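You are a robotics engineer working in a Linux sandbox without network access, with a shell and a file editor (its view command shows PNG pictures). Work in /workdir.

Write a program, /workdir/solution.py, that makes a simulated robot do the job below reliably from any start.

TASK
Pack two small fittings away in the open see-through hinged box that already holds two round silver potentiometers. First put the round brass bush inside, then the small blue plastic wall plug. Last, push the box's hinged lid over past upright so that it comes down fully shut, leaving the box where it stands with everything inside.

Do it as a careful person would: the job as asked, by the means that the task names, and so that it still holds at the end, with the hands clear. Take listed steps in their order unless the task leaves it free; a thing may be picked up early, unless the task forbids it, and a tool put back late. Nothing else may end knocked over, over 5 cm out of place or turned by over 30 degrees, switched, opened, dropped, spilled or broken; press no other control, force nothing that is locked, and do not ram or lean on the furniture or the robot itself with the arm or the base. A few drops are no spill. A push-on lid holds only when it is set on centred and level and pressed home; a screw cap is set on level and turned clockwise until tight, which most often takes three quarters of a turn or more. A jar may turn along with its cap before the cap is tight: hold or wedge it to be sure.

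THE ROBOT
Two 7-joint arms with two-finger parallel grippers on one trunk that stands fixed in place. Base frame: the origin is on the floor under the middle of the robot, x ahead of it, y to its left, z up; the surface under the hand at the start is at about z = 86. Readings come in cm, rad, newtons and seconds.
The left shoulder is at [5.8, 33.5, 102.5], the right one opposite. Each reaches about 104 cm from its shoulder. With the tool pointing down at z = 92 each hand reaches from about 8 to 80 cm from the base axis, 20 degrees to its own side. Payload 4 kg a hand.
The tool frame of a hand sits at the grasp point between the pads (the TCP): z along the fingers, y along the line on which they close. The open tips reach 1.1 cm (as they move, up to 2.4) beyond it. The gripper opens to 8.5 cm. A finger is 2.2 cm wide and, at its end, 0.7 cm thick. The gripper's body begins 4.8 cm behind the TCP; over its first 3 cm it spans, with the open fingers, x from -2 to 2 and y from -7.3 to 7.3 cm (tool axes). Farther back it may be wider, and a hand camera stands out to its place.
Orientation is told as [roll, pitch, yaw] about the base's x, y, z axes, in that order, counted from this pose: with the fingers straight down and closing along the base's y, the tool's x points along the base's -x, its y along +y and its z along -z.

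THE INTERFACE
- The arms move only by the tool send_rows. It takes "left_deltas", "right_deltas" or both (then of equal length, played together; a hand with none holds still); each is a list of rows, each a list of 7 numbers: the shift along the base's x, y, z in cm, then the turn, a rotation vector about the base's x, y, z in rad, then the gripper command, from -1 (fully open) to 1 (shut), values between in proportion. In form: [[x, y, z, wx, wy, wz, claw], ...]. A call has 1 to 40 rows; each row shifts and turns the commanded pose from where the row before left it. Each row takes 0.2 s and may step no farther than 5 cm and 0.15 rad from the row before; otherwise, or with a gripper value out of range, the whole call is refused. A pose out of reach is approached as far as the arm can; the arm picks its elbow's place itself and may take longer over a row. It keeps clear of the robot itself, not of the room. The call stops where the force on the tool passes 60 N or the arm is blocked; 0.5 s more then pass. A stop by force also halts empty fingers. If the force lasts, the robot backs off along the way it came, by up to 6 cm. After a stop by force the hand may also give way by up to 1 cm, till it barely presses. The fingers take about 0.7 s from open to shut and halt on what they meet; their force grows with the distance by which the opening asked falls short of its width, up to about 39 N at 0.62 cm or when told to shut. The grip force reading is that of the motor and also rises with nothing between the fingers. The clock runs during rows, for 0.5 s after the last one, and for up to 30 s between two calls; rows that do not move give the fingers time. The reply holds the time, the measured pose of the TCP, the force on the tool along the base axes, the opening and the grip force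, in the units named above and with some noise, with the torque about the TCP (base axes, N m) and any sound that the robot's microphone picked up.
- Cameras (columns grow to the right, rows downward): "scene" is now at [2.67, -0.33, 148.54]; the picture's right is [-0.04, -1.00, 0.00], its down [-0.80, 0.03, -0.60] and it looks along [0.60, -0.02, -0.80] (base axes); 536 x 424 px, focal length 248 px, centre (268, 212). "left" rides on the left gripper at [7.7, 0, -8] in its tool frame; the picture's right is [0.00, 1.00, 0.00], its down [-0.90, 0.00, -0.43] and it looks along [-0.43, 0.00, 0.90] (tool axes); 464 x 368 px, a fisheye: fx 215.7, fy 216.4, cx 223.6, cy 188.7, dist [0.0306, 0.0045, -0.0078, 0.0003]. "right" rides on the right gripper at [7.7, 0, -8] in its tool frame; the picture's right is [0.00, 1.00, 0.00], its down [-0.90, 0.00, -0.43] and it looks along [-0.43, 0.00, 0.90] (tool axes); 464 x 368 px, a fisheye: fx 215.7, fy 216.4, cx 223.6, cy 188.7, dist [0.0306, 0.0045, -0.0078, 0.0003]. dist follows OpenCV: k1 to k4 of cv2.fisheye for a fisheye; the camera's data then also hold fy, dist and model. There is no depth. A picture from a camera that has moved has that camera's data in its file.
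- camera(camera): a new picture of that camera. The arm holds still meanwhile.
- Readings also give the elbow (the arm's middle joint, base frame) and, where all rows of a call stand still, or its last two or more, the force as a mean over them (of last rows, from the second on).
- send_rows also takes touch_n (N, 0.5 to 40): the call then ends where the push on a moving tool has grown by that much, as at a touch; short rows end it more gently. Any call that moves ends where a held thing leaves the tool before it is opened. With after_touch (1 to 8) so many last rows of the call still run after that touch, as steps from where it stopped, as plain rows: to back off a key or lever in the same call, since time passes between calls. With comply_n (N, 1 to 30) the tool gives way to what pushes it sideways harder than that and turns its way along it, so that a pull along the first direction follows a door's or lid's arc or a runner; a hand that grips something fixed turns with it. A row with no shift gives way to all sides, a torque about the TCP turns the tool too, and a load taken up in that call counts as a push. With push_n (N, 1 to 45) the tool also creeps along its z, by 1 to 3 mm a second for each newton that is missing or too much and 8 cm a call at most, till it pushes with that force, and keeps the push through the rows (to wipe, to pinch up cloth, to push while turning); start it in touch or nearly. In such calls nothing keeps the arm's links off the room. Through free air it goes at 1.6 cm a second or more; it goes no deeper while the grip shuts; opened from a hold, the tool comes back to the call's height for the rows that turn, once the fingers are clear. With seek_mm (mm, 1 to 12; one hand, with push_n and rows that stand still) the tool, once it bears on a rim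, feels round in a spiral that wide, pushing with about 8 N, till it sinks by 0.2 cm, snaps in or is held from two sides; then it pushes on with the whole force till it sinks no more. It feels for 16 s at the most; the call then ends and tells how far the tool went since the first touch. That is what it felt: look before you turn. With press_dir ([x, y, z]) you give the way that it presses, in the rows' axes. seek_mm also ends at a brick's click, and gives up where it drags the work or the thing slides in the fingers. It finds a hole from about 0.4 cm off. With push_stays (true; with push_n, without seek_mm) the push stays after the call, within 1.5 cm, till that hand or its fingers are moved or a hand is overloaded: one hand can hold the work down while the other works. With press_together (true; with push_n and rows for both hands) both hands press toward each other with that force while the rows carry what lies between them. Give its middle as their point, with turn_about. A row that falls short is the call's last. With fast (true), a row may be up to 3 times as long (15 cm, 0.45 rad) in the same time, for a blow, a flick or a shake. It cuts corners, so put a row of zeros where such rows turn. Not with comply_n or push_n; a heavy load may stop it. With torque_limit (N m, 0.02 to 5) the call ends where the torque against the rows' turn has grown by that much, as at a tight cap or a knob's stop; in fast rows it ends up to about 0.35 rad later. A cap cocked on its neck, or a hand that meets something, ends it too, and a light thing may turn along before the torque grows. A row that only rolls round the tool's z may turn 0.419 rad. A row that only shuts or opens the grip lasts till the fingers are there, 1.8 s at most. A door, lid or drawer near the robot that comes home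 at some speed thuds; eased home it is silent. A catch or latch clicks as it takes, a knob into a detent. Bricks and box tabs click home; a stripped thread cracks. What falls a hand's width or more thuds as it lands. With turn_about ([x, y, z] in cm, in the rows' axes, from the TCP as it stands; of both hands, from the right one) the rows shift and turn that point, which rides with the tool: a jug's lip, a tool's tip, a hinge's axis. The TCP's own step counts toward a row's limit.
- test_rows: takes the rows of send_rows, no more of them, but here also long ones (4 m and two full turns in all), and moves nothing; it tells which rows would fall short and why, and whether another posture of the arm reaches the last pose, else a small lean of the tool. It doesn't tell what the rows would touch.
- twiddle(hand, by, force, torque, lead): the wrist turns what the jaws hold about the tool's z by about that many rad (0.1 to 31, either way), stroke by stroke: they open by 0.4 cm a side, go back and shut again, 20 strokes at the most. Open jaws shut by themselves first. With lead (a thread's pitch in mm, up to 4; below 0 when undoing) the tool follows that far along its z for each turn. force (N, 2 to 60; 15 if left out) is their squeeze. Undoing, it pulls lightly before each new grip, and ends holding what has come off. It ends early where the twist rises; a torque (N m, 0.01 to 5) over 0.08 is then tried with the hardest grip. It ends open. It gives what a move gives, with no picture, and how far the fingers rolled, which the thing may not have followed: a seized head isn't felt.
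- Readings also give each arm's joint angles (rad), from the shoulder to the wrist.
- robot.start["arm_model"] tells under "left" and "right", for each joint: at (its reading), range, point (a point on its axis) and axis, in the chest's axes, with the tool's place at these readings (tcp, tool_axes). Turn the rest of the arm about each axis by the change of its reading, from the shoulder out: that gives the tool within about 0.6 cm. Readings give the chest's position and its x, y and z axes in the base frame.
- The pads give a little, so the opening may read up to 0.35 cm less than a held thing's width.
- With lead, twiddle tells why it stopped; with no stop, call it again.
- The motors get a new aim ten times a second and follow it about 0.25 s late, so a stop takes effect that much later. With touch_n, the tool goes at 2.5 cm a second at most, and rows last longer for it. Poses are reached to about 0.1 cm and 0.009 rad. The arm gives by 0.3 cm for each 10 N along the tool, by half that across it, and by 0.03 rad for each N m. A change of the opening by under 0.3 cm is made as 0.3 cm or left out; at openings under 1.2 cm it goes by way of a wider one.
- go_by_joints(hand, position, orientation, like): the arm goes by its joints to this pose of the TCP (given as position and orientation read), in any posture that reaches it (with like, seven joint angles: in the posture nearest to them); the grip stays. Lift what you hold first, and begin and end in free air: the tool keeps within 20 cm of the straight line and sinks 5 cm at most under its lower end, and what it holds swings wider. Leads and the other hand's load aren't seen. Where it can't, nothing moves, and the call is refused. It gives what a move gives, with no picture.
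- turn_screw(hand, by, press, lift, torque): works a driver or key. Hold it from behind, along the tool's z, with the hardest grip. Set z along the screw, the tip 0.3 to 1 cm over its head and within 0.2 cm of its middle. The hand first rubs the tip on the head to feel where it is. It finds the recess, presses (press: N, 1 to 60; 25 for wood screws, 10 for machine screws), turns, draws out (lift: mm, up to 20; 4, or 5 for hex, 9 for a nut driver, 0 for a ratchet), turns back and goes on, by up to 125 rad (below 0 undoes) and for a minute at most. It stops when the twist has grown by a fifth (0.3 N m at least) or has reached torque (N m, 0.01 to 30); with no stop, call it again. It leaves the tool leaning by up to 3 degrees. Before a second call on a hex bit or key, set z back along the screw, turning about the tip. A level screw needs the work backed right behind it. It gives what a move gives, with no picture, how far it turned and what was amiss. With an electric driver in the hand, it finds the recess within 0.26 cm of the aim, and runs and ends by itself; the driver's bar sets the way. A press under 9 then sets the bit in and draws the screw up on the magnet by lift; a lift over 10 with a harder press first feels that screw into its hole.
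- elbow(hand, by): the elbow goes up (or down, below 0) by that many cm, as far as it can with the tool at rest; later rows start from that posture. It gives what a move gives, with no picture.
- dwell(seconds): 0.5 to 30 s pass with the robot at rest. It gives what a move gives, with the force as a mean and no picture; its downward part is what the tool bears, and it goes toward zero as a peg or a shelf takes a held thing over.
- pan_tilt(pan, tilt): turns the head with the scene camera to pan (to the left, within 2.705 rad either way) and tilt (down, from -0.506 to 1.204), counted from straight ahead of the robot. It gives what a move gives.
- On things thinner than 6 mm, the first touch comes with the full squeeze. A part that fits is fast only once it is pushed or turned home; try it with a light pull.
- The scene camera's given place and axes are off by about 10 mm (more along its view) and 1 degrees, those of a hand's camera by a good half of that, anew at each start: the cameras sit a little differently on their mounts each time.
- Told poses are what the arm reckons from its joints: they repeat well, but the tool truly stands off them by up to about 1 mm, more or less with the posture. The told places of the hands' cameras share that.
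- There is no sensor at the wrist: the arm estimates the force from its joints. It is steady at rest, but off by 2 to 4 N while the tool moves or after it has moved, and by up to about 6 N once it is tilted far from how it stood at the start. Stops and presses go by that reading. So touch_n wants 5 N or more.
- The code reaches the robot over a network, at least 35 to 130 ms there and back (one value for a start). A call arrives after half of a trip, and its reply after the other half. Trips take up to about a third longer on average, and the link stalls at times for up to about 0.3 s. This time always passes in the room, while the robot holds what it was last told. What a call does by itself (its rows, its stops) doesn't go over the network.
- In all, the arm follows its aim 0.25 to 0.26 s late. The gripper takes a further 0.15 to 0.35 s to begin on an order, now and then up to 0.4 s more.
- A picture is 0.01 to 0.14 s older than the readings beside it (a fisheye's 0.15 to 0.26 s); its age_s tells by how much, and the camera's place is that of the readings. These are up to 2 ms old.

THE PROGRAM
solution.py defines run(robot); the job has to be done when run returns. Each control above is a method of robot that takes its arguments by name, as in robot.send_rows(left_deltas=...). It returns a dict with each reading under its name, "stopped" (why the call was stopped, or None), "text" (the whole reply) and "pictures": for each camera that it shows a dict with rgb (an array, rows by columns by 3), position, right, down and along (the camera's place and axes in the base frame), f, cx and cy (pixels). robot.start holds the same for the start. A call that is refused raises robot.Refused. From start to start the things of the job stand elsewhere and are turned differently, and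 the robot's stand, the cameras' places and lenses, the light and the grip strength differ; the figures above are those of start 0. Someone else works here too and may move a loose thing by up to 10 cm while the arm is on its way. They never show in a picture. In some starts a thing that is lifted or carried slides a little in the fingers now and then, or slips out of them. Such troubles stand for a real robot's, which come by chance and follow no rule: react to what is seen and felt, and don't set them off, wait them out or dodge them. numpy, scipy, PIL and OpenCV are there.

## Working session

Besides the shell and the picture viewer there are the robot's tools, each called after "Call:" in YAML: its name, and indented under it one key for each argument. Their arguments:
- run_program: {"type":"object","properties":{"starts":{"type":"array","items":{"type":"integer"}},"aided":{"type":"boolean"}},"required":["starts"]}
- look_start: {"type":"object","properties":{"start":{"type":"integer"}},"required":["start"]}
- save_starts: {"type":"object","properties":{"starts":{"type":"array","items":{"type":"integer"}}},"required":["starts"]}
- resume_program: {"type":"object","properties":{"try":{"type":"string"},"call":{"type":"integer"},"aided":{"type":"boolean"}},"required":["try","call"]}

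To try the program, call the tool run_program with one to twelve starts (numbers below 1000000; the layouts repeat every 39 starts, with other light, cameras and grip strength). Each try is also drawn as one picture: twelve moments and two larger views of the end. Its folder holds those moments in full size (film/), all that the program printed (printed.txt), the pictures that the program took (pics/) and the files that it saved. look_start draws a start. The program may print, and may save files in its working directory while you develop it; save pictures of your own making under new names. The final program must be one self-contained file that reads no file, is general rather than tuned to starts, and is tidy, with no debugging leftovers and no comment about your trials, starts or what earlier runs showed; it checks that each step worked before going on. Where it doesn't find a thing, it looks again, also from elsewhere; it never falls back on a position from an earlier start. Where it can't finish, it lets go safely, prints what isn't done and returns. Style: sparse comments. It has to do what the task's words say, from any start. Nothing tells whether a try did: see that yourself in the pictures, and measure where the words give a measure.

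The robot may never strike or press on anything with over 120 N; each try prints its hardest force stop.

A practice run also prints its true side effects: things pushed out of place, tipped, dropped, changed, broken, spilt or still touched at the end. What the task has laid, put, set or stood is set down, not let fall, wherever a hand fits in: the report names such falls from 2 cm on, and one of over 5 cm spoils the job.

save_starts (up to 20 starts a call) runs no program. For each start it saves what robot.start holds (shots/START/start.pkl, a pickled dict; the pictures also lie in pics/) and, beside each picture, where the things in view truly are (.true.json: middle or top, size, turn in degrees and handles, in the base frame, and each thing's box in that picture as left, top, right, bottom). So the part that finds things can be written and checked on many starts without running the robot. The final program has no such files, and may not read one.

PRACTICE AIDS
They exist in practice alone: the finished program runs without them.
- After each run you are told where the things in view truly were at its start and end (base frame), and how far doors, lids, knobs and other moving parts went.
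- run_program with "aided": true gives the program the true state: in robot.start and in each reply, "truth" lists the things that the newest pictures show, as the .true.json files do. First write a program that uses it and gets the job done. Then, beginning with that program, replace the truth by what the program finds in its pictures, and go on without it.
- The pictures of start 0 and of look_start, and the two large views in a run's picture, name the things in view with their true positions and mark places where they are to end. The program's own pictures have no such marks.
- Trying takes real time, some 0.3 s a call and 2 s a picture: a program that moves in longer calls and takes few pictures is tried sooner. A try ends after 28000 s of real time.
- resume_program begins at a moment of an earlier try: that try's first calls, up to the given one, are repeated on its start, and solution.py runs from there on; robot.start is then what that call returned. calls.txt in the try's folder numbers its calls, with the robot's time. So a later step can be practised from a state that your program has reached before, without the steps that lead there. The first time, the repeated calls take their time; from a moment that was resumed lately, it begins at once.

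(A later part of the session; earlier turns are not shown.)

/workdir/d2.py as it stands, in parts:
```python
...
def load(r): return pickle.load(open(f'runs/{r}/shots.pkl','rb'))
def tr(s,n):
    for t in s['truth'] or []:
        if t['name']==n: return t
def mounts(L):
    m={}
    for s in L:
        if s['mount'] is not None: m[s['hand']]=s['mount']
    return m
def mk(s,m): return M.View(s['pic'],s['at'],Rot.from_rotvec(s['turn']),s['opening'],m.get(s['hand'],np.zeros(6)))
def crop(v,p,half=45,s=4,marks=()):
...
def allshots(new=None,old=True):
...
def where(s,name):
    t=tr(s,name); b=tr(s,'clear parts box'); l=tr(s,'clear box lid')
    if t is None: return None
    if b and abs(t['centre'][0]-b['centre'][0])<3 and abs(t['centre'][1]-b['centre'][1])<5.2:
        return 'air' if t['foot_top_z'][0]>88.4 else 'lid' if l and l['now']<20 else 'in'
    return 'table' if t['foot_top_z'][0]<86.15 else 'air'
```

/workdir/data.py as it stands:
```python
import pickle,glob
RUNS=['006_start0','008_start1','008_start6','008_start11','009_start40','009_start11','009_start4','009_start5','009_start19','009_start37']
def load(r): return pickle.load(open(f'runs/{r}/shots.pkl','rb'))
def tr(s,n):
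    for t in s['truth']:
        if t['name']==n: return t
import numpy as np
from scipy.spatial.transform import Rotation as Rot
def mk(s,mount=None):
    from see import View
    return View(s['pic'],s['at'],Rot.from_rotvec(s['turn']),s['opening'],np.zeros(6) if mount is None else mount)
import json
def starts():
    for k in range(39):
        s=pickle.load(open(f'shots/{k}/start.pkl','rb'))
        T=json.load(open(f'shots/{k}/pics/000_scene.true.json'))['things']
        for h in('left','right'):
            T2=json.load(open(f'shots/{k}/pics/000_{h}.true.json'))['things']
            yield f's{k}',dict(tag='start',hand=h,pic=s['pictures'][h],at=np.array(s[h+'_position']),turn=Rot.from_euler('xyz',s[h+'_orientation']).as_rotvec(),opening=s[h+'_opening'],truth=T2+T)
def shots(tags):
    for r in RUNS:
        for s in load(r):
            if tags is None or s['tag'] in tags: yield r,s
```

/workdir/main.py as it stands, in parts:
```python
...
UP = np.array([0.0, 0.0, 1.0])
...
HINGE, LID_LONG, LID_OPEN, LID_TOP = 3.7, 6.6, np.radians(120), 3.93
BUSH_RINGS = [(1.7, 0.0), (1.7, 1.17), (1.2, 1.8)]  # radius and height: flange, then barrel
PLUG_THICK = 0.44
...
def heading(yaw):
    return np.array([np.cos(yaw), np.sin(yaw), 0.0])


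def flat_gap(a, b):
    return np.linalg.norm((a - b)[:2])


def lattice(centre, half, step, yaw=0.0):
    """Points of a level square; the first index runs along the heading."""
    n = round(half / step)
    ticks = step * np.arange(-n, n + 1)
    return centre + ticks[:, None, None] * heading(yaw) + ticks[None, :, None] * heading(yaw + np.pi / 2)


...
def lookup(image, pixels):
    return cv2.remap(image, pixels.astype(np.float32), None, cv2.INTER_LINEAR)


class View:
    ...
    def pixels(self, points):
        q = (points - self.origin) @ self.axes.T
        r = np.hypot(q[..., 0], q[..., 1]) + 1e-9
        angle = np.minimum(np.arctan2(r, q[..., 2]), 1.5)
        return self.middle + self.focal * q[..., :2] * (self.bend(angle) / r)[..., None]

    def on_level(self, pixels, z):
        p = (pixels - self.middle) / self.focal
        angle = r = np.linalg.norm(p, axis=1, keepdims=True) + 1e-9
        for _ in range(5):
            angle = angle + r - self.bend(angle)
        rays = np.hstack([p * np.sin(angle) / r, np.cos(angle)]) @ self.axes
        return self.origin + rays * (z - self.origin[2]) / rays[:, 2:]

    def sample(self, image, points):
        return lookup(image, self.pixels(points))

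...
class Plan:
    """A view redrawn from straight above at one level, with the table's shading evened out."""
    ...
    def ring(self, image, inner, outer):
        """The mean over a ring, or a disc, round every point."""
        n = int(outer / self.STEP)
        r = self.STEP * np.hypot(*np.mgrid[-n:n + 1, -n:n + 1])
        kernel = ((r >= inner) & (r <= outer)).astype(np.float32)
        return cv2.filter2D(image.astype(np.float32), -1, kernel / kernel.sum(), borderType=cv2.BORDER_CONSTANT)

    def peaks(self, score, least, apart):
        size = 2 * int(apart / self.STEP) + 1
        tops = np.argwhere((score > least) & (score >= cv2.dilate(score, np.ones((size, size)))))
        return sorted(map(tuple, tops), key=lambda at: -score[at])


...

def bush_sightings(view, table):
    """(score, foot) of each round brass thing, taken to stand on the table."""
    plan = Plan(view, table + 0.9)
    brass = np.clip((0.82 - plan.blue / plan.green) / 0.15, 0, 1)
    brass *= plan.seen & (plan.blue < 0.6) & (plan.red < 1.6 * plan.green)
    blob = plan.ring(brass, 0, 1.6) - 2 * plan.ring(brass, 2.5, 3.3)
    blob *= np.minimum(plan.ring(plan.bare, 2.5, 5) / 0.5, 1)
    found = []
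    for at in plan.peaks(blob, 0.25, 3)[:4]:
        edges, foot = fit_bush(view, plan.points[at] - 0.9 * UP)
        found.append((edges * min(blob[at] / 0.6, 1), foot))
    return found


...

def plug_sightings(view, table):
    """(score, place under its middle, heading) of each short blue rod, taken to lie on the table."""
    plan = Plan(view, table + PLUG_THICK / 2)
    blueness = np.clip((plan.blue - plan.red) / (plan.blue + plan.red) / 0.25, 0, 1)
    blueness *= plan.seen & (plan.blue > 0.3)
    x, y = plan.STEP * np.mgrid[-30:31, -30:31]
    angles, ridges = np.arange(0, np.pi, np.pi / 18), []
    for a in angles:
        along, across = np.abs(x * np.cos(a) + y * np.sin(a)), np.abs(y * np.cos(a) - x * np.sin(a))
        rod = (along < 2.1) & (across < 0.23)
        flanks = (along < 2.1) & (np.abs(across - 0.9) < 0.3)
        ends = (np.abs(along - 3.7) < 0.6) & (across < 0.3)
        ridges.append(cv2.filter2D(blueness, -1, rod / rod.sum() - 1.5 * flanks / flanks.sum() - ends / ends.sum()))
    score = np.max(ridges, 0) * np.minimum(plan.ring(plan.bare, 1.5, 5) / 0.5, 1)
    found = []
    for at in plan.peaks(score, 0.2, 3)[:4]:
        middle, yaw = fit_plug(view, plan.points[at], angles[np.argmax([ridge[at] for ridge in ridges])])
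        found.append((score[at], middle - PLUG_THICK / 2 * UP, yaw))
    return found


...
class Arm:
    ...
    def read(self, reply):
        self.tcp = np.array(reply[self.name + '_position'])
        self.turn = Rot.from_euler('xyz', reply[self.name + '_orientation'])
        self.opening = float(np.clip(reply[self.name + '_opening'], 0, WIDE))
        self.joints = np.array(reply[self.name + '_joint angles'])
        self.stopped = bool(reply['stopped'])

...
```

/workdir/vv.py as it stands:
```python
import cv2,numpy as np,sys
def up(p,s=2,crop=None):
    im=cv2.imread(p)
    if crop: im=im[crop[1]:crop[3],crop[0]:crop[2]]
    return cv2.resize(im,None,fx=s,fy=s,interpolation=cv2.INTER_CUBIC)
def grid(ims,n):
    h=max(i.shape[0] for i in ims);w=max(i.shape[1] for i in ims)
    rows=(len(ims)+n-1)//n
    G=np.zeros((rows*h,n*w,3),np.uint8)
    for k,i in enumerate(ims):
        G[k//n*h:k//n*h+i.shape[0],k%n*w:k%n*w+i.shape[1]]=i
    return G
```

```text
truly, parts that move: clear box lid turns from 0 (shut) to 120 (open) degrees: 120 at the start, 120 to 120 on the way, 120 at the end; tape hook slides from 0 (shut) to 45 (open) mm: -0 at the start, -0 to -0 on the way, -0 at the end; vice jaw slides from 0 (shut) to 100 (open) mm: -0 at the start, -0 to -0 on the way, -0 at the end; long clamp handle turns from -540 (shut) to 1440 (open) degrees: -100 at the start, -100 to -100 on the way, -100 at the end; long clamp head slides from -40 (shut) to 39 (open) mm: 0 at the start, 0 to 0 on the way, 0 at the end; vice handle turns from 0 (shut) to 4500 (open) degrees: -0 at the start, -0 to -0 on the way, -0 at the end; long clamp jaw slides from -3 (shut) to 8 (open) mm: -0.5 at the start, -0.5 to -0.5 on the way, -0.5 at the end; tester switch turns from -12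 (shut) to 12 (open) degrees: -12 at the start, -12 to -12 on the way, -12 at the end
..........................................................................................................................................................................................................................................................................................................................................................................................................................................................................................................................................................................................................................................................................................................................................................................................................................................................................................................................................................................................................................................................................................................................................................................................................................................................................................................................................................................................................................................................................................................................................................................................................................................................................................................................................................................................................................................................................................................................................................................................................................................................................................................................................................................................................................................................................................................................................................................................................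.........................................................................................................................................................................................

start 27: the program ran to its end; ended at 371 s after 194 calls; force stops 0; side effects: none; picture: runs/012_start27/film.png
truly, at the start (base frame, cm): brass guide bush middle [56.0, 18.0, 86.9], turned -90.0 degrees; clear parts box middle [57.0, 3.0, 87.8], turned -90.0 degrees; blue wall plug middle [54.0, -13.3, 86.2], turned -90.0 degrees; clear box lid middle [61.8, 3.0, 92.5], turned to 120.0 degrees (shut 0.0, open 120.0); volume potentiometer middle [57.0, -0.1, 87.3], turned -74.0 degrees; volume potentiometer middle [57.0, 6.2, 87.3], turned -90.0 degrees; router switch middle [73.6, 2.0, 98.9], turned to -12.0 degrees (shut -12.0, open 12.0); router battery middle [77.5, 2.0, 105.0], turned -90.0 degrees; ash practice blank middle [76.0, -20.0, 87.9], turned -90.0 degrees; router motor middle [77.5, 2.0, 96.1], slid to -0.0 (shut 0.0, open 2.2)
truly, at the end (base frame, cm): brass guide bush middle [55.3, 3.7, 87.5], turned -97.0 degrees; clear parts box middle [55.1, 2.7, 87.8], turned -89.0 degrees; blue wall plug middle [56.9, 2.4, 86.6], turned -87.0 degrees; clear box lid middle [55.0, 2.7, 89.8], turned to -0.0 degrees (shut 0.0, open 120.0); small tape measure middle [51.5, 48.4, 87.3], turned -90.0 degrees; vice jaw middle [37.1, 52.0, 81.2], slid to -0.0 (shut 0.0, open 10.0); long clamp handle middle [35.4, 72.7, 101.5], turned to -100.0 degrees (shut -540.0, open 1440.0); maple chip middle [67.5, -49.0, 86.5], turned -71.0 degrees; long clamp head middle [36.1, 72.0, 94.7], slid to 0.0 (shut -4.0, open 3.9); vice handle middle [37.0,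 51.2, 76.7], turned to -0.0 degrees (shut 0.0, open 4500.0); mahogany chip middle [70.0, 34.0, 86.5], turned -75.0 degrees; tapered maple offcut middle [65.6, 57.0, 86.3], turned -90.0 degrees; long clamp jaw middle [34.6, 73.0, 91.1], slid to -0.05 (shut -0.3, open 0.8); maple brace middle [74.2, -38.0, 86.9], turned -90.0 degrees; tester switch middle [68.9, 19.6, 88.0], turned to -12.0 degrees (shut -12.0, open 12.0); maple heel block middle [72.0, -52.0, 87.5], turned -90.0 degrees
truly, parts that move: clear box lid turns from 0 (shut) to 120 (open) degrees: 120 at the start, -0 to 120 on the way, -0 at the end; router switch turns from -12 (shut) to 12 (open) degrees: -12 at the start, -12 to -12 on the way, -12 at the end; router motor slides from 0 (shut) to 22 (open) mm: -0 at the start, -0 to -0 on the way, -0 at the end; tape hook slides from 0 (shut) to 45 (open) mm: -0 at the start, -0 to -0 on the way, -0 at the end; vice jaw slides from 0 (shut) to 100 (open) mm: -0 at the start, -0 to -0 on the way, -0 at the end; long clamp handle turns from -540 (shut) to 1440 (open) degrees: -100 at the start, -100 to -100 on the way, -100 at the end; long clamp head slides from -40 (shut) to 39 (open) mm: 0 at the start, 0 to 0 on the way, 0 at the end; vice handle turns from 0 (shut) to 4500 (open) degrees: -0 at the start, -0 to -0 on the way, -0 at the end
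................................................................................................................................................................................................................................................................................................................................................................................................................................................................................................................................................................................................................................................................................................................................................................................................................................................................................................................................................................................................................................................................................................................................................................................................................................................................................................................................................................................................................................................................................................................................................................................................................................................................................................................................................................................................................................................................................................................................................................................................................................................................................................................................................................................................................................................................................................................................................................................................................................................................................................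...................................................................................................

start 28: the program ran to its end; ended at 324 s after 160 calls; force stops 0; side effects: none; picture: runs/012_start28/film.png
truly, at the start (base frame, cm): brass guide bush middle [56.0, 13.0, 86.9], turned -90.0 degrees; clear parts box middle [57.0, -2.0, 87.8], turned -90.0 degrees; blue wall plug middle [54.0, -18.3, 86.2], turned -90.0 degrees; clear box lid middle [61.8, -2.0, 92.5], turned to 120.0 degrees (shut 0.0, open 120.0); volume potentiometer middle [57.0, 1.2, 87.3], turned -90.0 degrees; volume potentiometer middle [57.0, -5.1, 87.3], turned -74.0 degrees; tester switch middle [68.9, 14.6, 88.0], turned to -12.0 degrees (shut -12.0, open 12.0); router switch middle [73.6, -3.0, 98.9], turned to -12.0 degrees (shut -12.0, open 12.0); tape hook middle [49.3, 40.2, 87.2], slid to -0.0 (shut 0.0, open 4.5); router battery middle [77.5, -3.0, 105.0], turned -90.0 degrees; coil tester middle [74.0, 19.0, 88.1], turned -90.0 degrees; cream spare pickup middle [74.5, 10.5, 87.0], turned 2.0 degrees; white spare pickup middle [74.5, 6.5, 87.0], turned -3.0 degrees; mahogany chip middle [70.0, 29.0, 86.5], turned -75.0 degrees; small tape measure middle [51.5, 43.4, 87.3], turned -90.0 degrees; router motor middle [77.5, -3.0, 96.1], slid to -0.0 (shut 0.0, open 2.2)
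truly, at the end (base frame, cm): brass guide bush middle [49.6, -1.8, 86.9], turned -73.0 degrees; clear parts box middle [57.0, -2.0, 87.8], turned -90.0 degrees; blue wall plug middle [54.0, -18.3, 86.2], turned -90.0 degrees; clear box lid middle [61.8, -2.0, 92.5], turned to 120.0 degrees (shut 0.0, open 120.0); tape hook middle [49.3, 40.2, 87.2], slid to -0.0 (shut 0.0, open 4.5); small tape measure middle [51.5, 43.4, 87.3], turned -90.0 degrees; vice jaw middle [37.1, 47.0, 81.2], slid to -0.0 (shut 0.0, open 10.0); vice handle middle [37.0, 46.2, 76.7], turned to -0.0 degrees (shut 0.0, open 4500.0); tapered maple offcut middle [65.6, 52.0, 86.3], turned -90.0 degrees; maple chip middle [67.5, -54.0, 86.5], turned -71.0 degrees; mahogany chip middle [70.0, 29.0, 86.5], turned -75.0 degrees; black marker pen middle [69.7, 53.1, 86.7], turned -91.0 degrees; maple brace middle [74.2, -43.0, 86.9], turned -90.0 degrees; thin maple offcut middle [60.9, 66.6, 86.2], turned -90.0 degrees; mahogany brace middle [74.7, -48.5, 86.9], turned -90.0 degrees; string clipping middle [66.7, 61.6, 86.1], turned -29.0 degrees
truly, parts that move: clear box lid turns from 0 (shut) to 120 (open) degrees: 120 at the start, 120 to 120 on the way, 120 at the end; tester switch turns from -12 (shut) to 12 (open) degrees: -12 at the start, -12 to -12 on the way, -12 at the end; router switch turns from -12 (shut) to 12 (open) degrees: -12 at the start, -12 to -12 on the way, -12 at the end; tape hook slides from 0 (shut) to 45 (open) mm: -0 at the start, -0 to -0 on the way, -0 at the end; router motor slides from 0 (shut) to 22 (open) mm: -0 at the start, -0 to -0 on the way, -0 at the end; vice jaw slides from 0 (shut) to 100 (open) mm: -0 at the start, -0 to -0 on the way, -0 at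 the end; vice handle turns from 0 (shut) to 4500 (open) degrees: -0 at the start, -0 to -0 on the way, -0 at the end; long clamp jaw slides from -3 (shut) to 8 (open) mm: -0.5 at the start, -0.5 to -0.5 on the way, -0.5 at the end
........................................................................................................................................................................................................................................................................................................................................................................................................................................................................................................................................................................................................................................................................................................................................................................................................................................................................................................................................................................................................................................................................................................................................................................................................................................................................................................................................................................................................................................................................................................................................................................................................................................................................................................................................................................................................................................................................................................................................................................................................................................................................................................................................................................................................................................................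...........................................................................................................................................................................................................................................................................................................................................

start 29: the program ran to its end; ended at 330 s after 149 calls; force stops 0; side effects: none; picture: runs/012_start29/film.png
truly, at the start (base frame, cm): brass guide bush middle [61.0, 18.0, 86.9], turned -90.0 degrees; clear parts box middle [62.0, 3.0, 87.8], turned -90.0 degrees; blue wall plug middle [59.0, -13.3, 86.2], turned -90.0 degrees; clear box lid middle [66.8, 3.0, 92.5], turned to 120.0 degrees (shut 0.0, open 120.0); volume potentiometer middle [62.0, 6.2, 87.3], turned -90.0 degrees; volume potentiometer middle [62.0, -0.1, 87.3], turned -74.0 degrees; tester switch middle [73.9, 19.6, 88.0], turned to -12.0 degrees (shut -12.0, open 12.0); tape hook middle [54.3, 45.2, 87.2], slid to -0.0 (shut 0.0, open 4.5); router switch middle [78.6, 2.0, 98.9], turned to -12.0 degrees (shut -12.0, open 12.0); small tape measure middle [56.5, 48.4, 87.3], turned -90.0 degrees; router battery middle [82.5, 2.0, 105.0], turned -90.0 degrees; coil tester middle [79.0, 24.0, 88.1], turned -90.0 degrees; cream spare pickup middle [79.5, 15.5, 87.0], turned 2.0 degrees; mahogany chip middle [75.0, 34.0, 86.5], turned -75.0 degrees; white spare pickup middle [79.5, 11.5, 87.0], turned -3.0 degrees; router motor middle [82.5, 2.0, 96.1], slid to -0.0 (shut 0.0, open 2.2)
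truly, at the end (base frame, cm): brass guide bush middle [57.3, 3.5, 87.7], turned -89.0 degrees; clear parts box middle [62.0, 3.0, 87.8], turned -90.0 degrees; blue wall plug middle [59.0, -13.3, 86.2], turned -90.0 degrees; clear box lid middle [66.8, 3.0, 92.5], turned to 120.0 degrees (shut 0.0, open 120.0); small tape measure middle [56.5, 48.4, 87.3], turned -90.0 degrees; vice jaw middle [42.1, 52.0, 81.2], slid to -0.0 (shut 0.0, open 10.0); vice handle middle [42.0, 51.2, 76.7], turned to -0.0 degrees (shut 0.0, open 4500.0); maple chip middle [72.5, -49.0, 86.5], turned -71.0 degrees; mahogany chip middle [75.0, 34.0, 86.5], turned -75.0 degrees; tapered maple offcut middle [70.6, 57.0, 86.3], turned -90.0 degrees; tester switch middle [73.9, 19.6, 88.0], turned to -12.0 degrees (shut -12.0, open 12.0)
truly, parts that move: clear box lid turns from 0 (shut) to 120 (open) degrees: 120 at the start, 120 to 120 on the way, 120 at the end; tester switch turns from -12 (shut) to 12 (open) degrees: -12 at the start, -12 to -12 on the way, -12 at the end; tape hook slides from 0 (shut) to 45 (open) mm: -0 at the start, -0 to -0 on the way, -0 at the end; router switch turns from -12 (shut) to 12 (open) degrees: -12 at the start, -12 to -12 on the way, -12 at the end; router motor slides from 0 (shut) to 22 (open) mm: -0 at the start, -0 to -0 on the way, -0 at the end; vice jaw slides from 0 (shut) to 100 (open) mm: -0 at the start, -0 to -0 on the way, -0 at the end; long clamp head slides from -40 (shut) to 39 (open) mm: 0 at the start, 0 to 0 on the way, 0 at the end; vice handle turns from 0 (shut) to 4500 (open) degrees: -0 at the start, -0 to -0 on the way, -0 at the end
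................................................................................................................................................................................................................................................................................................................................................................................................................................................................................................................................................................................................................................................................................................................................................................................................................................................................................................................................................................................................................................................................................................................................................................................................................................................................................................................................................................................................................................................................................................................................................................................................................................................................................................................................................................................................................................................................................................................................................................................................................................................................................................................................................................................................................................................................................................................................................................................................................................................................................................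...................................................................................................
```

```bash
cd /workdir && python ev.py 012
```

```text
012_start22 Il t-0.00 t0.02 H grip:bush(1.23,2.5) move:mv(3.36,0.0) C- Il H grip:bush(1.30,2.4) move:mv(3.58,0.0) C- Il H grip:bush(1.25,2.4) DROP bush -2.27 C- Il H- w0.51/2.2 Ir H feel:plug(-0.06,1.5) grip:plug(0.05,0.4) DROP plug -3.11 C- Ir feel:push_lid(4.66,0.0) L4.20 w0.41/2.3 Ir feel:push_lid(4.69,0.0) L4.22 Ir feel:push_lid(4.70,0.0) L4.23 Ir Stopped: the lid is not felt to lie flat on the box. Not done: the lid is not shut.
      bush 0:[66.0, 18.0, 86.9] 8:[62.6, 14.1, 86.9] 20:[68.1, 2.8, 87.3]t180
012_start23 Il t0.00 t0.03 H grip:bush(1.24,2.4) DROP bush -3.78 C- Il SEARCH Ir SEARCH H- Ir SEARCH H- Ir SEARCH H- Ir SEARCH H- Ir move:travel!SHORT(25.77,8.5) SEARCH H- Ir SEARCH H- Ir SEARCH H- Ir SEARCH H- Ir SEARCH H- Ir SEARCH H- move:travel!SHORT(17.03,8.5) Ir SEARCH H- Ir SEARCH H- Ir Stopped: no try got it in. Not done: the bush is not in the box, the wall plug is not i
012_start24 Il t0.00 t0.03 H grip:bush(1.23,2.5) DROP bush -1.79 C- Il H feel:plug(0.32,1.5) grip:plug(0.32,0.5) DROP plug -4.09 C- Ir H- Il H- Il H- Il H- Il H- Il H- Il H- Il H- move:travel!SHORT(14.31,8.5) Il H- Il H- Il H- Il H- Il Stopped: no try got it in. Not done: the wall plug is not in the box, the lid is not sh
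012_start25 Il t0.01 tnan H grip:bush(1.21,2.5) DROP bush -1.96 C- Il H feel:plug(-0.01,1.4) grip:plug(0.13,0.4) DROP plug -4.67 C- Il H feel:plug(0.12,1.5) grip:plug(0.39,0.0) Il feel:sweep_clear(-0.04,0.0) Il H feel:plug(-0.03,1.5) grip:plug(0.11,0.4) move:carry(3.98,0.0) C- Il H feel:plug(-0.03,1.5) grip:plug(0.12,0.4) C feel:plug(2.47,0.4) Il L3.96 Il OK
      plug 0:[59.0, -3.3, 86.2] 13:[56.6, 12.9, 86.2]t90 18:[58.0, 12.9, 86.2] 21:[58.1, 2.8, 86.2] 26:[54.8, 6.1, 86.2] 32:[63.5, 12.9, 88.4]
012_start26 Il t-0.00 tnan H grip:bush(1.24,2.5) DROP bush -3.94 C- Il H- Il SEARCH H- Il H- Il SEARCH H- Il H- Il H- Il H- Il H- Il H- Il H- Il H- Il H- move:travel!SHORT(12.38,8.5) Il H- Il Stopped: no try got it in. Not done: the bush is not in the box, the wall plug is not i
012_start27 Il t0.00 t0.03 H grip:bush(1.16,2.5) DROP bush -3.06 C- Il H grip:bush(1.28,3.4) C feel:bush(2.52,3.4) feel:bush(2.55,3.4) feel:bush(1.66,3.4) Ir H feel:plug(0.00,1.5) grip:plug(0.14,0.4) move:mv(2.37,0.0) C- Ir H feel:plug(0.09,1.5) grip:plug(0.10,0.5) DROP plug -3.44 C- Ir H feel:plug(-0.01,1.5) grip:plug(0.11,0.5) move:carry(2.30,0.0) C- Il H feel:plug(-0.04,1.5) grip:plug(0.09,0.5) move:carry(2.28,0.0) C- Il H feel:plug(-0.05,1.5) grip:plug(0.06,0.4) C Il L3.95 Il OK
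      bush 0:[56.0, 18.0, 86.9] 8:[50.1, 3.2, 86.9]t180 12:[50.7, 12.7, 86.9]t180 17:[55.2, 3.0, 87.3]t180 43:[55.3, 3.7, 87.5]t172
      plug 0:[54.0, -13.3, 86.2] 22:[56.3, -6.1, 86.2]t90 27:[46.2, 3.8, 86.2]t90 32:[44.7, 4.1, 86.2]t90 37:[47.3, 5.2, 86.2]t180 43:[56.9, 2.4, 86.6]t180
       box 0:[57.0, 3.0, 87.8] 17:[56.3, 3.0, 87.8] 43:[55.1, 2.7, 87.8]
012_start28 w0.44/2.2 Il tnan tnan H grip:bush(1.23,2.5) move:mv(3.36,0.0) C- Il H grip:bush(1.23,2.4) DROP bush -3.35 C- Il H- Ir H- Ir H- Ir H- Ir H- Ir H- Ir H- Ir H- Ir H- Ir H- Ir H- Ir H- Ir Stopped: no try got it in. Not done: the bush is not in the box, the wall plug is not i
      bush 0:[56.0, 13.0, 86.9] 8:[55.6, 12.5, 86.9] 14:[49.6, -1.8, 86.9]t180
012_start29 Il t0.01 tnan H grip:bush(1.24,2.5) DROP bush -3.94 C- Il SEARCH H- Il SEARCH H- Il SEARCH H- Il SEARCH H- move:travel!SHORT(14.26,8.5) Il SEARCH H- Il SEARCH H- Il SEARCH H- Il SEARCH H- Il SEARCH H- move:travel!SHORT(14.23,8.5) Il SEARCH H- Il SEARCH H- Il SEARCH H- Il SEARCH H- move:travel!SHORT(12.08,8.5) Il Stopped: no try got it in. Not done: the bush is not in the box, the wall plug is not i
```

```bash
cd /workdir && cat > e7.py <<'E'
from d2 import *
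import sys
ims=[]
for spec in sys.argv[1:]:
    r,name,ks=spec.split(':'); name={'b':'brass guide bush','p':'blue wall plug'}[name]
    L=load(r);m=mounts(L)
    for k in map(int,ks.split(',')):
        s=L[k]; v=mk(s,m); t=[tr(x,name) for x in L[k:]+L[k::-1] if tr(x,name)][0]
        S=(M.bush_sightings if name[1]=='r' else M.plug_sightings)(v,s['table'])
        print(r,k,s['tag'][:14],t['centre'],t['tilt'],t['yaw'],t['foot_top_z'],[(round(float(g[0]),2),g[1][:2],*np.round(g[2:],2)) for g in S if M.flat_gap(g[1],np.array(t['centre']))<5])
        half=int(np.clip(1100/np.linalg.norm(v.origin-t['centre']),40,75))
        o=crop(v,t['centre'],half=half,s=3); o=cv2.resize(o,(280,280),interpolation=cv2.INTER_AREA); cv2.putText(o,f"{r[9:]} {k} {s['tag'][:7]}",(3,15),0,0.5,(0,0,255)); ims.append(o)
cv2.imwrite('v/a.png',grid(ims,6))
E
python e7.py 012_start23:b:8,9,10 012_start26:b:8,9,10,11,12,13 012_start28:b:14,15,16,17,18,19 012_start22:b:20,21,22,23,24,25 012_start24:p:13,14,15,16,17,18,22,23,24
```

```text
012_start23 8 inspect<pack [47.3, -1.7, 87.7] 90 -89.0 [86.0, 89.3] [(0.49, array([47.99, -1.3 ]))]
012_start23 9 inspect<pack [47.3, -1.7, 87.7] 90 -89.0 [86.0, 89.3] [(0.47, array([48.15, -2.06]))]
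012_start23 10 inspect<pack [47.3, -1.7, 87.7] 90 -89.0 [86.0, 89.3] [(0.43, array([47.56, -1.72]))]
012_start26 8 inspect<pack [57.3, 3.4, 87.7] 90 -88.0 [86.0, 89.3] [(0.54, array([57.98,  3.92]))]
012_start26 9 inspect<pack [57.3, 3.4, 87.7] 90 -88.0 [86.0, 89.3] [(0.47, array([57.82,  3.14]))]
012_start26 10 inspect<pack [57.3, 3.4, 87.7] 90 -88.0 [86.0, 89.3] [(0.42, array([57.42,  3.46]))]
012_start26 11 home_in<stow_b [57.3, 3.4, 87.7] 90 -88.0 [86.0, 89.3] [(0.5, array([57.67,  3.47]))]
012_start26 12 inspect<pack [57.3, 3.4, 87.7] 90 -88.0 [86.0, 89.3] [(0.53, array([57.97,  3.91]))]
012_start26 13 inspect<pack [57.3, 3.4, 87.7] 90 -88.0 [86.0, 89.3] [(0.47, array([57.9 ,  3.13]))]
012_start28 14 inspect<pack [49.6, -1.8, 86.9] 180 -73.0 [86.0, 87.8] [(0.73, array([49.77, -1.48])), (0.72, array([49.77, -1.47])), (0.73, array([49.77, -1.48])), (0.73, array([49.76, -1.47]))]
012_start28 15 inspect<pack [49.6, -1.8, 86.9] 180 -73.0 [86.0, 87.8] []
012_start28 16 inspect<pack [49.6, -1.8, 86.9] 180 -73.0 [86.0, 87.8] [(0.63, array([49.35, -1.66]))]
012_start28 17 home_in<stow_b [49.6, -1.8, 86.9] 180 -73.0 [86.0, 87.8] [(0.41, array([49.81, -1.61]))]
012_start28 18 inspect<pack [49.6, -1.8, 86.9] 180 -73.0 [86.0, 87.8] [(0.1, array([49.08, -1.2 ]))]
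012_start28 19 inspect<pack [49.6, -1.8, 86.9] 180 -73.0 [86.0, 87.8] [(0.62, array([49.65, -1.58]))]
012_start22 20 inspect<pack [68.1, 2.8, 87.3] 180 -84.0 [86.4, 88.2] [(0.79, array([68.83,  3.15]))]
012_start22 21 inspect<pack [68.1, 2.8, 87.3] 180 -84.0 [86.4, 88.2] [(0.74, array([68.64,  2.39]))]
012_start22 22 inspect<pack [68.1, 2.8, 87.3] 180 -84.0 [86.4, 88.2] []
012_start22 23 home_in<stow_p [68.1, 2.8, 87.3] 180 -84.0 [86.4, 88.2] []
012_start22 24 inspect<pack [68.1, 2.8, 87.3] 180 -84.0 [86.4, 88.2] [(0.72, array([68.82,  2.24]))]
012_start22 25 inspect<pack [68.1, 2.8, 87.3] 180 -84.0 [86.4, 88.2] [(0.75, array([68.79,  3.02]))]
012_start24 13 inspect<pack [61.8, 6.6, 86.2] 90 -56.0 [86.0, 86.4] [(0.8, array([61.77,  6.59]), np.float64(2.16))]
012_start24 14 inspect<pack [61.8, 6.6, 86.2] 90 -56.0 [86.0, 86.4] [(0.8, array([61.71,  6.68]), np.float64(2.16))]
012_start24 15 inspect<pack [61.8, 6.6, 86.2] 90 -56.0 [86.0, 86.4] [(0.79, array([61.64,  6.67]), np.float64(2.16))]
012_start24 16 home_in<stow_p [61.8, 6.6, 86.2] 90 -56.0 [86.0, 86.4] [(0.8, array([61.76,  6.54]), np.float64(2.16))]
012_start24 17 inspect<pack [61.8, 6.6, 86.2] 90 -56.0 [86.0, 86.4] [(0.84, array([61.7 ,  6.74]), np.float64(2.15))]
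012_start24 18 inspect<pack [61.8, 6.6, 86.2] 90 -56.0 [86.0, 86.4] [(0.8, array([61.69,  6.58]), np.float64(2.16))]
012_start24 22 inspect<pack [61.8, 6.6, 86.2] 90 -56.0 [86.0, 86.4] [(0.79, array([61.71,  6.61]), np.float64(2.16))]
012_start24 23 inspect<pack [61.8, 6.6, 86.2] 90 -56.0 [86.0, 86.4] [(0.8, array([61.68,  6.65]), np.float64(2.16))]
012_start24 24 home_in<stow_p [61.8, 6.6, 86.2] 90 -56.0 [86.0, 86.4] [(0.8, array([61.76,  6.66]), np.float64(2.15))]
```

View /workdir/v/a.png

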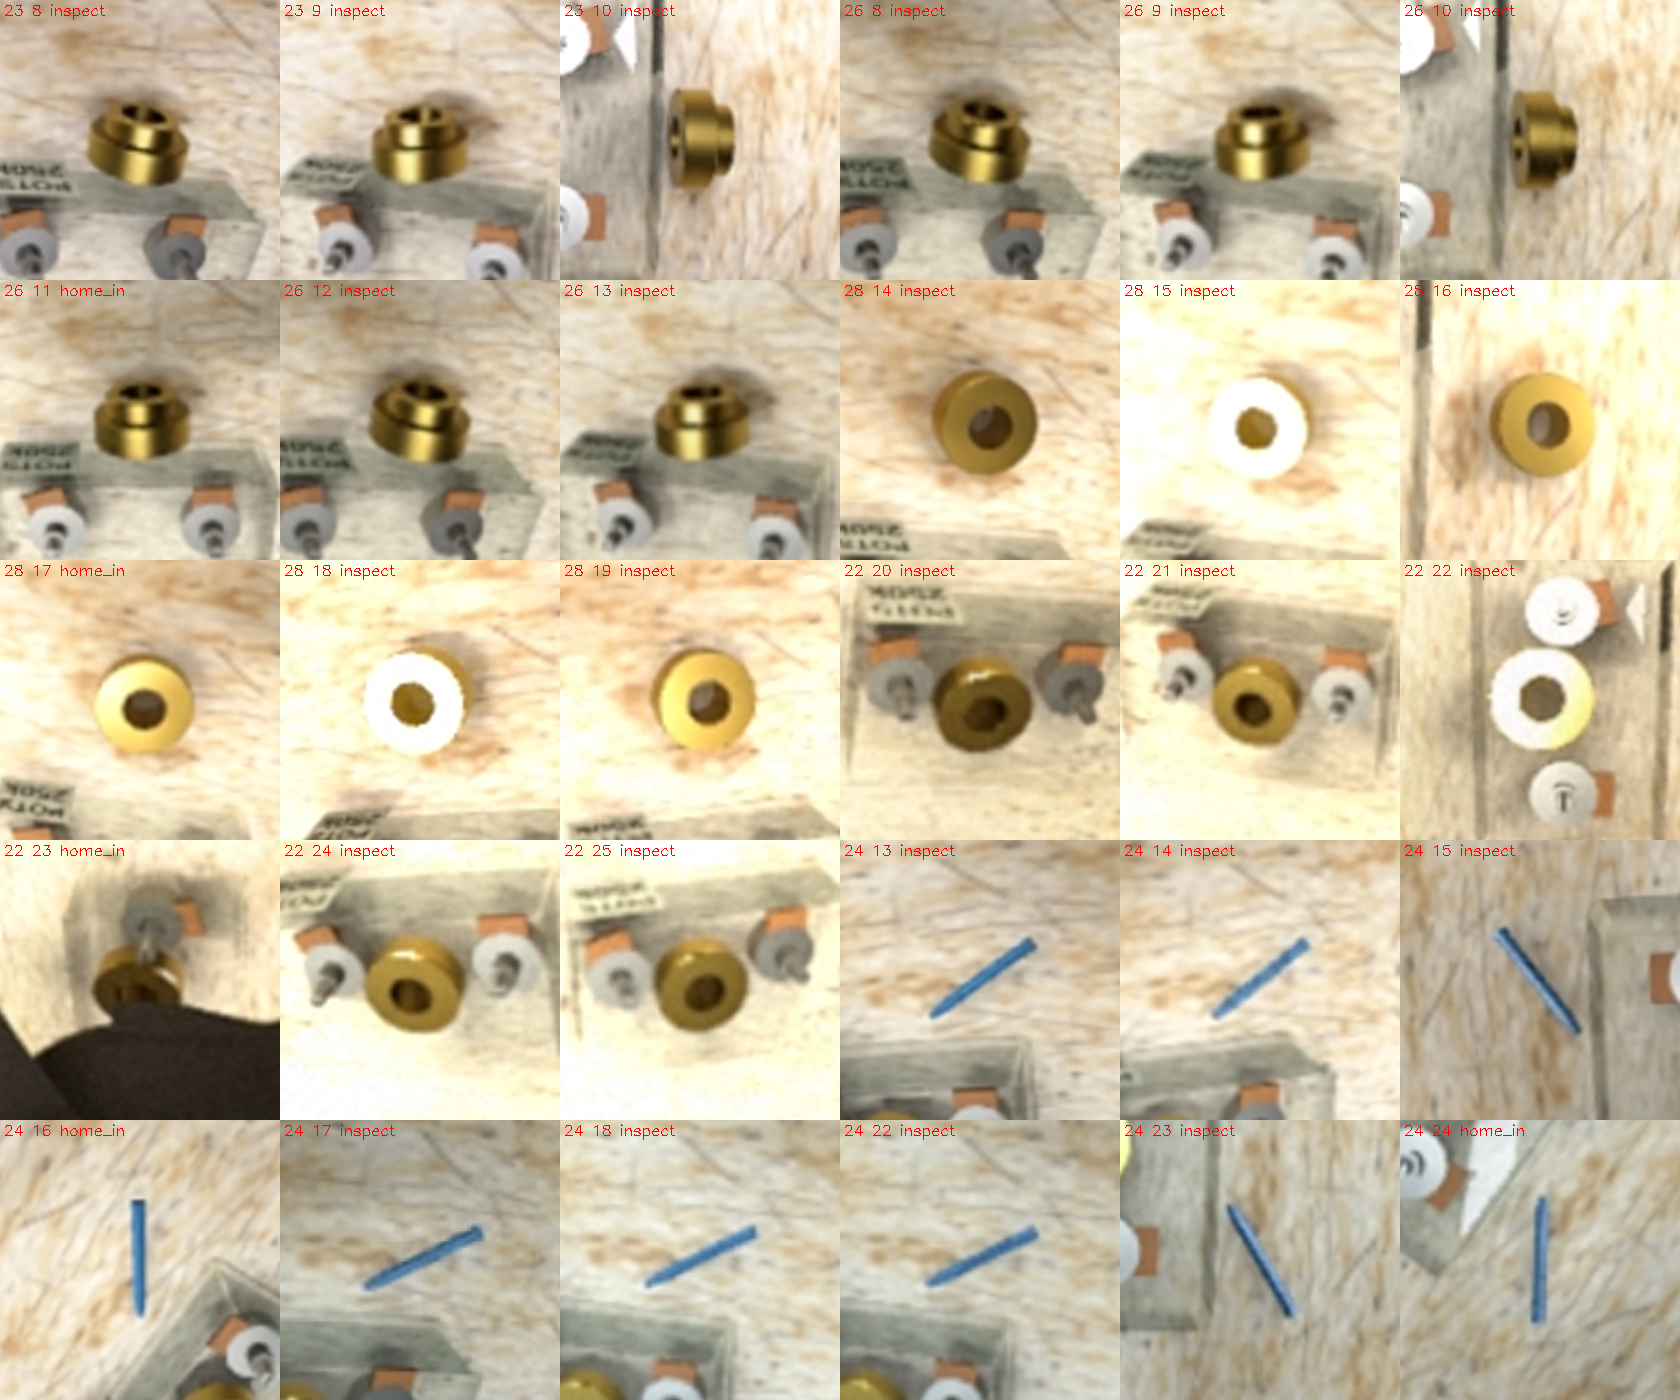

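```bash
cd /workdir && python - <<'E'
from d2 import *
L=load('012_start27')
for k,s in enumerate(L):
    if k in(14,15,16,19,22,37,40,41,42,43,45): print(k,s['tag'][:12],*[(tr(s,n) or {}).get('centre') for n in('clear parts box','brass guide bush','blue wall plug')])
m=mounts(L)
cv2.imwrite('v/a.png',grid([crop(mk(L[k],m),[56,3,88],half=70,s=2) for k in(16,19,39,42,45)],5))
E
grep -A12 '^\[42\] home_in' runs/012_start27/printed.txt | cut -c1-220; grep "stow_bush<pack" runs/012_start27/printed.txt | cut -c1-170
```

```text
14 home_in<stow [57.0, 3.0, 87.8] [50.7, 12.7, 86.9] [54.0, -13.3, 86.2]
15 stow_bush<pa [57.0, 3.0, 87.8] [50.7, 12.7, 86.9] [54.0, -13.3, 86.2]
16 carry<_carry [57.0, 3.0, 87.8] [56.0, 3.0, 91.2] [54.0, -13.3, 86.2]
19 inspect<pack [56.3, 3.0, 87.8] [55.2, 3.0, 87.3] [54.0, -13.3, 86.2]
22 inspect<pack [56.3, 3.0, 87.8] [55.2, 3.0, 87.3] [56.3, -6.1, 86.2]
37 inspect<pack [56.3, 3.0, 87.8] [55.2, 3.0, 87.3] [47.3, 5.2, 86.2]
40 home_in<stow [56.3, 3.0, 87.8] [55.2, 3.0, 87.3] [47.3, 5.2, 86.2]
41 home_in<stow [56.3, 3.0, 87.8] [55.2, 3.0, 87.3] [47.3, 5.2, 86.2]
42 carry<_carry [56.3, 3.0, 87.8] [55.2, 3.0, 87.3] [56.9, 2.7, 90.9]
43 inspect<pack [55.1, 2.7, 87.8] [55.3, 3.7, 87.5] [56.9, 2.4, 86.6]
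45 inspect<pack [55.1, 2.7, 87.8] [55.3, 3.7, 87.5] [56.9, 2.4, 86.6]
[42] home_in ([47.3   5.36 85.93] R[0.  0.  1.7]) 
   feel<stow_plug<pack left STOP goal [47.3   5.36 87.77] tcp [47.27  5.41 88.39] tip h -0.05 open 1.48 [1.0, 0.3, 0.0] stopped in row 11 (left hand): the force on the tool changed by as muc 304.6 []
   grip<stow_plug<pack left ok goal [47.27  5.41 88.49] tcp [47.27  5.39 88.49] tip h 0.06 open 0.44 [0.9, 0.2, -0.3]  306.7 []
[43] fit_box (Box[56.32  2.97 85.93] -0.7 [0.   0.41 0.49 0.78]) 
[43] carry True 
[43] stow_plug None 
[46] fit_box (Box[55.18  2.72 85.93] 1.4 [0.73 0.74 0.79 0.87]) 
[46] bush_in_space ((0.57 [55.47  3.65 87.06]) (0.43 [55.26  3.58 87.33]) (0.47 [55.27  3.69 87.36])) 
[46] inspect  left Box[55.18  2.72 85.93] 1.4 bush (0.57 [55.47  3.65 87.06]) plug (0.40 [56.61  0.27 85.93] 1.24)
   feel<push_lid<shut_lid left STOP goal [54.34  2.7  91.54] tcp [54.42  2.64 92.39] tip h 3.99 open 0.0 [1.4, 0.3, 2.4] stopped in row 9 (left hand): the force on the tool changed by as much 353.6 ['heard: thud']
[46] push_lid 3.95 
[49] fit_box (Box[55.18  2.72 85.93] 1.4 [0.56 0.76 0.77 0.87]) 
[49] bush_in_space ((0.55 [55.52  3.64 87.05])) 
   grip<stow_bush<pack left ok goal [56.08 18.   89.59] tcp [56.11 18.04 89.56] tip h 1.16 open 2.48 [0.2, 1.0, 1.5]  58.5 []
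   grip<stow_bush<pack left ok goal [51.16 12.78 89.59] tcp [51.12 12.82 89.6 ] tip h 1.28 open 3.44 [1.0, -0.2, 1.3]  103.7 []
   feel<stow_bush<pack left STOP goal [56.12  3.02 89.2 ] tcp [56.08  3.   90.84] tip h 2.52 open 3.44 [1.0, 0.8, 0.9] stopped in row 14 (left hand): the force on the too
   feel<stow_bush<pack left STOP goal [56.52  3.03 89.2 ] tcp [56.56  3.03 90.87] tip h 2.55 open 3.44 [0.8, 1.4, 2.2] stopped in row 14 (left hand): the force on the too
   feel<stow_bush<pack left STOP goal [55.81  3.03 89.2 ] tcp [55.72  3.02 89.98] tip h 1.66 open 3.44 [1.8, 1.0, 1.5] stopped in row 16 (left hand): the force on the too
```

View /workdir/v/a.png

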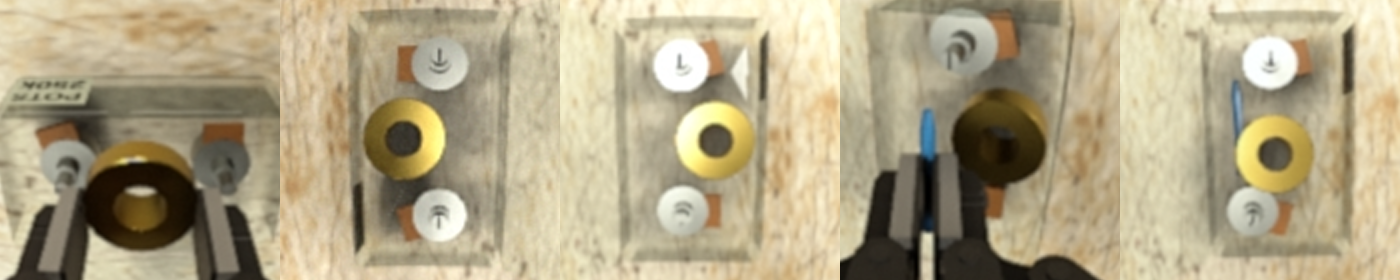

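```bash
cd /workdir && cp main.py main_v2.py && python - <<'E'
s=open('main.py').read()
def rep(a,b):
    global s
    assert s.count(a)==1,(s.count(a),a)
    s=s.replace(a,b)
rep("BUSH_RINGS = [(1.7, 0.0), (1.7, 1.17), (1.2, 1.8)]  # radius and height: flange, then barrel",
    "BUSH_RINGS = [(1.7, -0.9), (1.7, 0.27), (1.2, 0.9)]  # radius and place along the axis: flange, then barrel")
a=s.index("def bush_sightings("); b=s.index("def plug_sightings(")
s=s[:a]+'''def bush_middle(axis):
    """From the table up to the bush's middle, whether it lies flat or stands on its edge."""
    return (0.9 if axis[2] else 1.7) * UP


def bush_sightings(view, table):
    """(score, place under its middle, axis from flange to barrel) of each round brass thing on the table."""
    plan = Plan(view, table + 0.9)
    brass = np.clip((0.82 - plan.blue / plan.green) / 0.15, 0, 1)
    brass *= plan.seen & (plan.blue < 0.6) & (plan.red < 1.6 * plan.green)
    blob = plan.ring(brass, 0, 1.6) - 2 * plan.ring(brass, 2.5, 3.3)
    blob *= np.minimum(plan.ring(plan.bare, 2.5, 5) / 0.5, 1)
    _, green, blue = cv2.split(cv2.GaussianBlur(view.tone, (0, 0), 0.5))
    pale = np.minimum(blue / green, 1) * np.sqrt(np.minimum(blue, 1))
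    found = []
    for at in plan.peaks(blob, 0.25, 3)[:4]:
        fits = []
        for axis in [UP, -UP, *map(heading, np.radians(range(0, 360, 15)))]:
            guess = view.on_level(view.pixels(plan.points[at][None]), table + bush_middle(axis)[2])[0]
            edges, middle = fit_bush(view, pale, guess, axis)
            fits.append((edges * min(blob[at] / 0.6, 1), middle - bush_middle(axis), axis))
        found.append(max(fits, key=lambda fit: fit[0] + 0.02 * fit[2][2] + 0.05 * abs(fit[2][2])))
        DEBUG.append(fits)
    return found


DEBUG=[]
def fit_bush(view, pale, middle, axis):
    """Slides the bush's outline onto the edges between pale and brass."""
    circle = np.array([heading(a)[:2] for a in np.radians(np.arange(0, 360, 7.5))]) @ np.linalg.svd([axis])[2][1:]
    shape = np.concatenate([r * circle + k * axis for r, k in BUSH_RINGS])
    for reach, step, width in ((0.8, 0.1, 1.5), (0.1, 0.02, 1.1)):
        edge = cv2.convexHull(view.pixels(middle + shape).astype(np.float32))[:, 0]
        out = edge - edge.mean(0)
        out *= width / np.linalg.norm(out, axis=1, keepdims=True)
        places = lattice(middle, reach, step).reshape(-1, 1, 3)
        at = edge + view.pixels(places) - view.pixels(middle)
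        outside, inside = lookup(pale, at + out), lookup(pale, at - out)
        score = (np.tanh(2.5 * (outside - inside) / (np.median(outside) + 0.3)) * lookup(view.clear, at)).mean(1)
        middle = places[score.argmax(), 0]
    return score.max(), middle


'''+s[b:]
open('main.py','w').write(s)
E
cat > e8.py <<'E'
from d2 import *
import sys,collections,time
E=collections.defaultdict(list);cnt=collections.Counter();B=[]
part=int(sys.argv[1]); T=[]
for i,(r,k,tag,s,m) in enumerate(allshots(old=False)):
    if i%2!=part or tag.startswith('carry'): continue
    w=where(s,'brass guide bush')
    if w in(None,'air'): continue
    t=tr(s,'brass guide bush'); pose={0:'up',1:'edge',2:'inv'}[round(t['tilt']/90)]
    if w!='table': w+='-top' if tag=='inspect2' else '-side'
    elif tag.startswith(('home','stow')): w='hover'
    elif tag.startswith('look'): w='far'
    cnt[r,w,pose]+=1
    if cnt[r,w,pose]>(3 if pose=='up' else 8): continue
    v=mk(s,m); c=np.array(t['centre'])
    if v.sample(v.clear,(c+[[0,2,0],[0,-2,0],[0,0,0]])[None]).min()<.99 or np.linalg.norm(v.origin-c)>50: continue
    M.DEBUG.clear(); t0=time.time(); S=M.bush_sightings(v,s['table']); T.append(time.time()-t0)
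    B+=[(round(float(g[0]),2),r,k) for g in S if M.flat_gap(g[1],c)>=2.5]
    G=[(g,f) for g,f in zip(S,M.DEBUG) if M.flat_gap(g[1],c)<2.5]
    if not G: E[w,pose].append([0,0,0,0,np.nan,np.nan]); continue
    g,f=max(G,key=lambda x:x[0][0]); sc=[x[0] for x in f]
    e=max(f[2:],key=lambda x:x[0])
    E[w,pose].append([g[0],sc[0]-sc[1],max(sc[:2])-e[0],{'up':1,'edge':0,'inv':-1}[pose]==g[2][2],M.flat_gap(g[1],c),np.degrees(np.arctan2(e[2][1],e[2][0]))%360])
pickle.dump((dict(E),B,T),open(f'v/e8_{part}.pkl','wb'))
E
cat > e8b.py <<'E'
from d2 import *
import collections
E=collections.defaultdict(list);B=[]
for p in(0,1):
    e,b,T=pickle.load(open(f'v/e8_{p}.pkl','rb')); B+=b
    for k in e: E[k]+=e[k]
for key in sorted(E):
    e=np.array(E[key],float); n=len(e); e=e[e[:,0]>0]
    if not len(e): print(key,n,'none'); continue
    P=lambda c:np.percentile(e[:,c],[0,50,100])
    print(key,n,'miss',n-len(e),'score',P(0),'up-inv',P(1),'flat-edge',P(2),'right %.2f'%e[:,3].mean(),'err',P(4)[1:],np.unique(e[:,5]) if key[1]=='edge' else '')
print(sorted(B)[::-1][:6],np.mean(T))
E
export OMP_NUM_THREADS=1; python e8.py 0 & OMP_NUM_THREADS=1 python e8.py 1; wait; python e8b.py
```

```text
('far', 'edge') 22 miss 0 score [0.42 0.67 0.71] up-inv [0.   0.02 0.04] flat-edge [-0.15 -0.12 -0.04] right 0.77 err [0.36 1.32] [ 30. 120. 180. 195. 210.]
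('far', 'up') 22 miss 0 score [0.67 0.74 0.8 ] up-inv [0.02 0.03 0.05] flat-edge [-0.01  0.03  0.06] right 1.00 err [0.11 0.26] 
('hover', 'edge') 8 miss 0 score [0.62 0.63 0.65] up-inv [0.04 0.04 0.05] flat-edge [-0.17 -0.14 -0.13] right 1.00 err [0.16 0.19] [180.]
('hover', 'inv') 13 miss 7 score [0.49 0.72 0.76] up-inv [-0.08 -0.02  0.03] flat-edge [0.06 0.18 0.2 ] right 0.50 err [0.28 0.49] 
('hover', 'up') 78 miss 1 score [0.65 0.75 0.83] up-inv [0.03 0.27 0.44] flat-edge [0.12 0.25 0.35] right 1.00 err [0.11 0.79] 
('in-side', 'inv') 49 miss 2 score [0.34 0.72 0.79] up-inv [-0.13  0.    0.02] flat-edge [-0.06  0.03  0.11] right 0.11 err [0.79 1.1 ] 
('in-side', 'up') 58 miss 0 score [0.45 0.6  0.73] up-inv [-0.06  0.01  0.09] flat-edge [-0.07 -0.01  0.06] right 0.86 err [0.28 0.93] 
('in-top', 'inv') 28 miss 22 score [0.19 0.28 0.46] up-inv [-0.02  0.03  0.04] flat-edge [-0.01  0.01  0.1 ] right 0.00 err [0.15 0.17] 
('in-top', 'up') 29 miss 5 score [0.08 0.15 0.42] up-inv [-0.03  0.01  0.06] flat-edge [-0.12 -0.05  0.03] right 0.83 err [0.27 1.07] 
('lid-side', 'inv') 10 miss 0 score [0.47 0.58 0.63] up-inv [-0.02 -0.01  0.01] flat-edge [-0.02  0.01  0.03] right 0.00 err [0.92 1.21] 
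('lid-side', 'up') 28 miss 0 score [0.27 0.43 0.54] up-inv [-0.06  0.    0.03] flat-edge [-0.07 -0.01  0.03] right 0.86 err [0.27 0.88] 
('lid-top', 'inv') 5 none
('lid-top', 'up') 14 miss 5 score [0.09 0.12 0.32] up-inv [-0.01  0.02  0.06] flat-edge [-0.05 -0.02  0.02] right 1.00 err [0.24 0.35] 
('table', 'edge') 48 miss 0 score [0.51 0.57 0.66] up-inv [0.   0.03 0.07] flat-edge [-0.19 -0.13 -0.08] right 1.00 err [0.09 0.25] [ 15. 180. 195.]
('table', 'inv') 19 miss 2 score [0.1  0.64 0.73] up-inv [-0.03 -0.01  0.02] flat-edge [-0.08  0.15  0.18] right 0.00 err [0.29 0.81] 
('table', 'up') 83 miss 0 score [0.69 0.78 0.86] up-inv [0.03 0.1  0.15] flat-edge [0.02 0.08 0.25] right 1.00 err [0.09 0.29] 
[(0.76, '011_start3', 6), (0.76, '011_start3', 6), (0.75, '011_start3', 6), (0.49, '011_start3', 9), (0.46, '010_start7', 3), (0.45, '012_start26', 3)] 0.211527974886586
```

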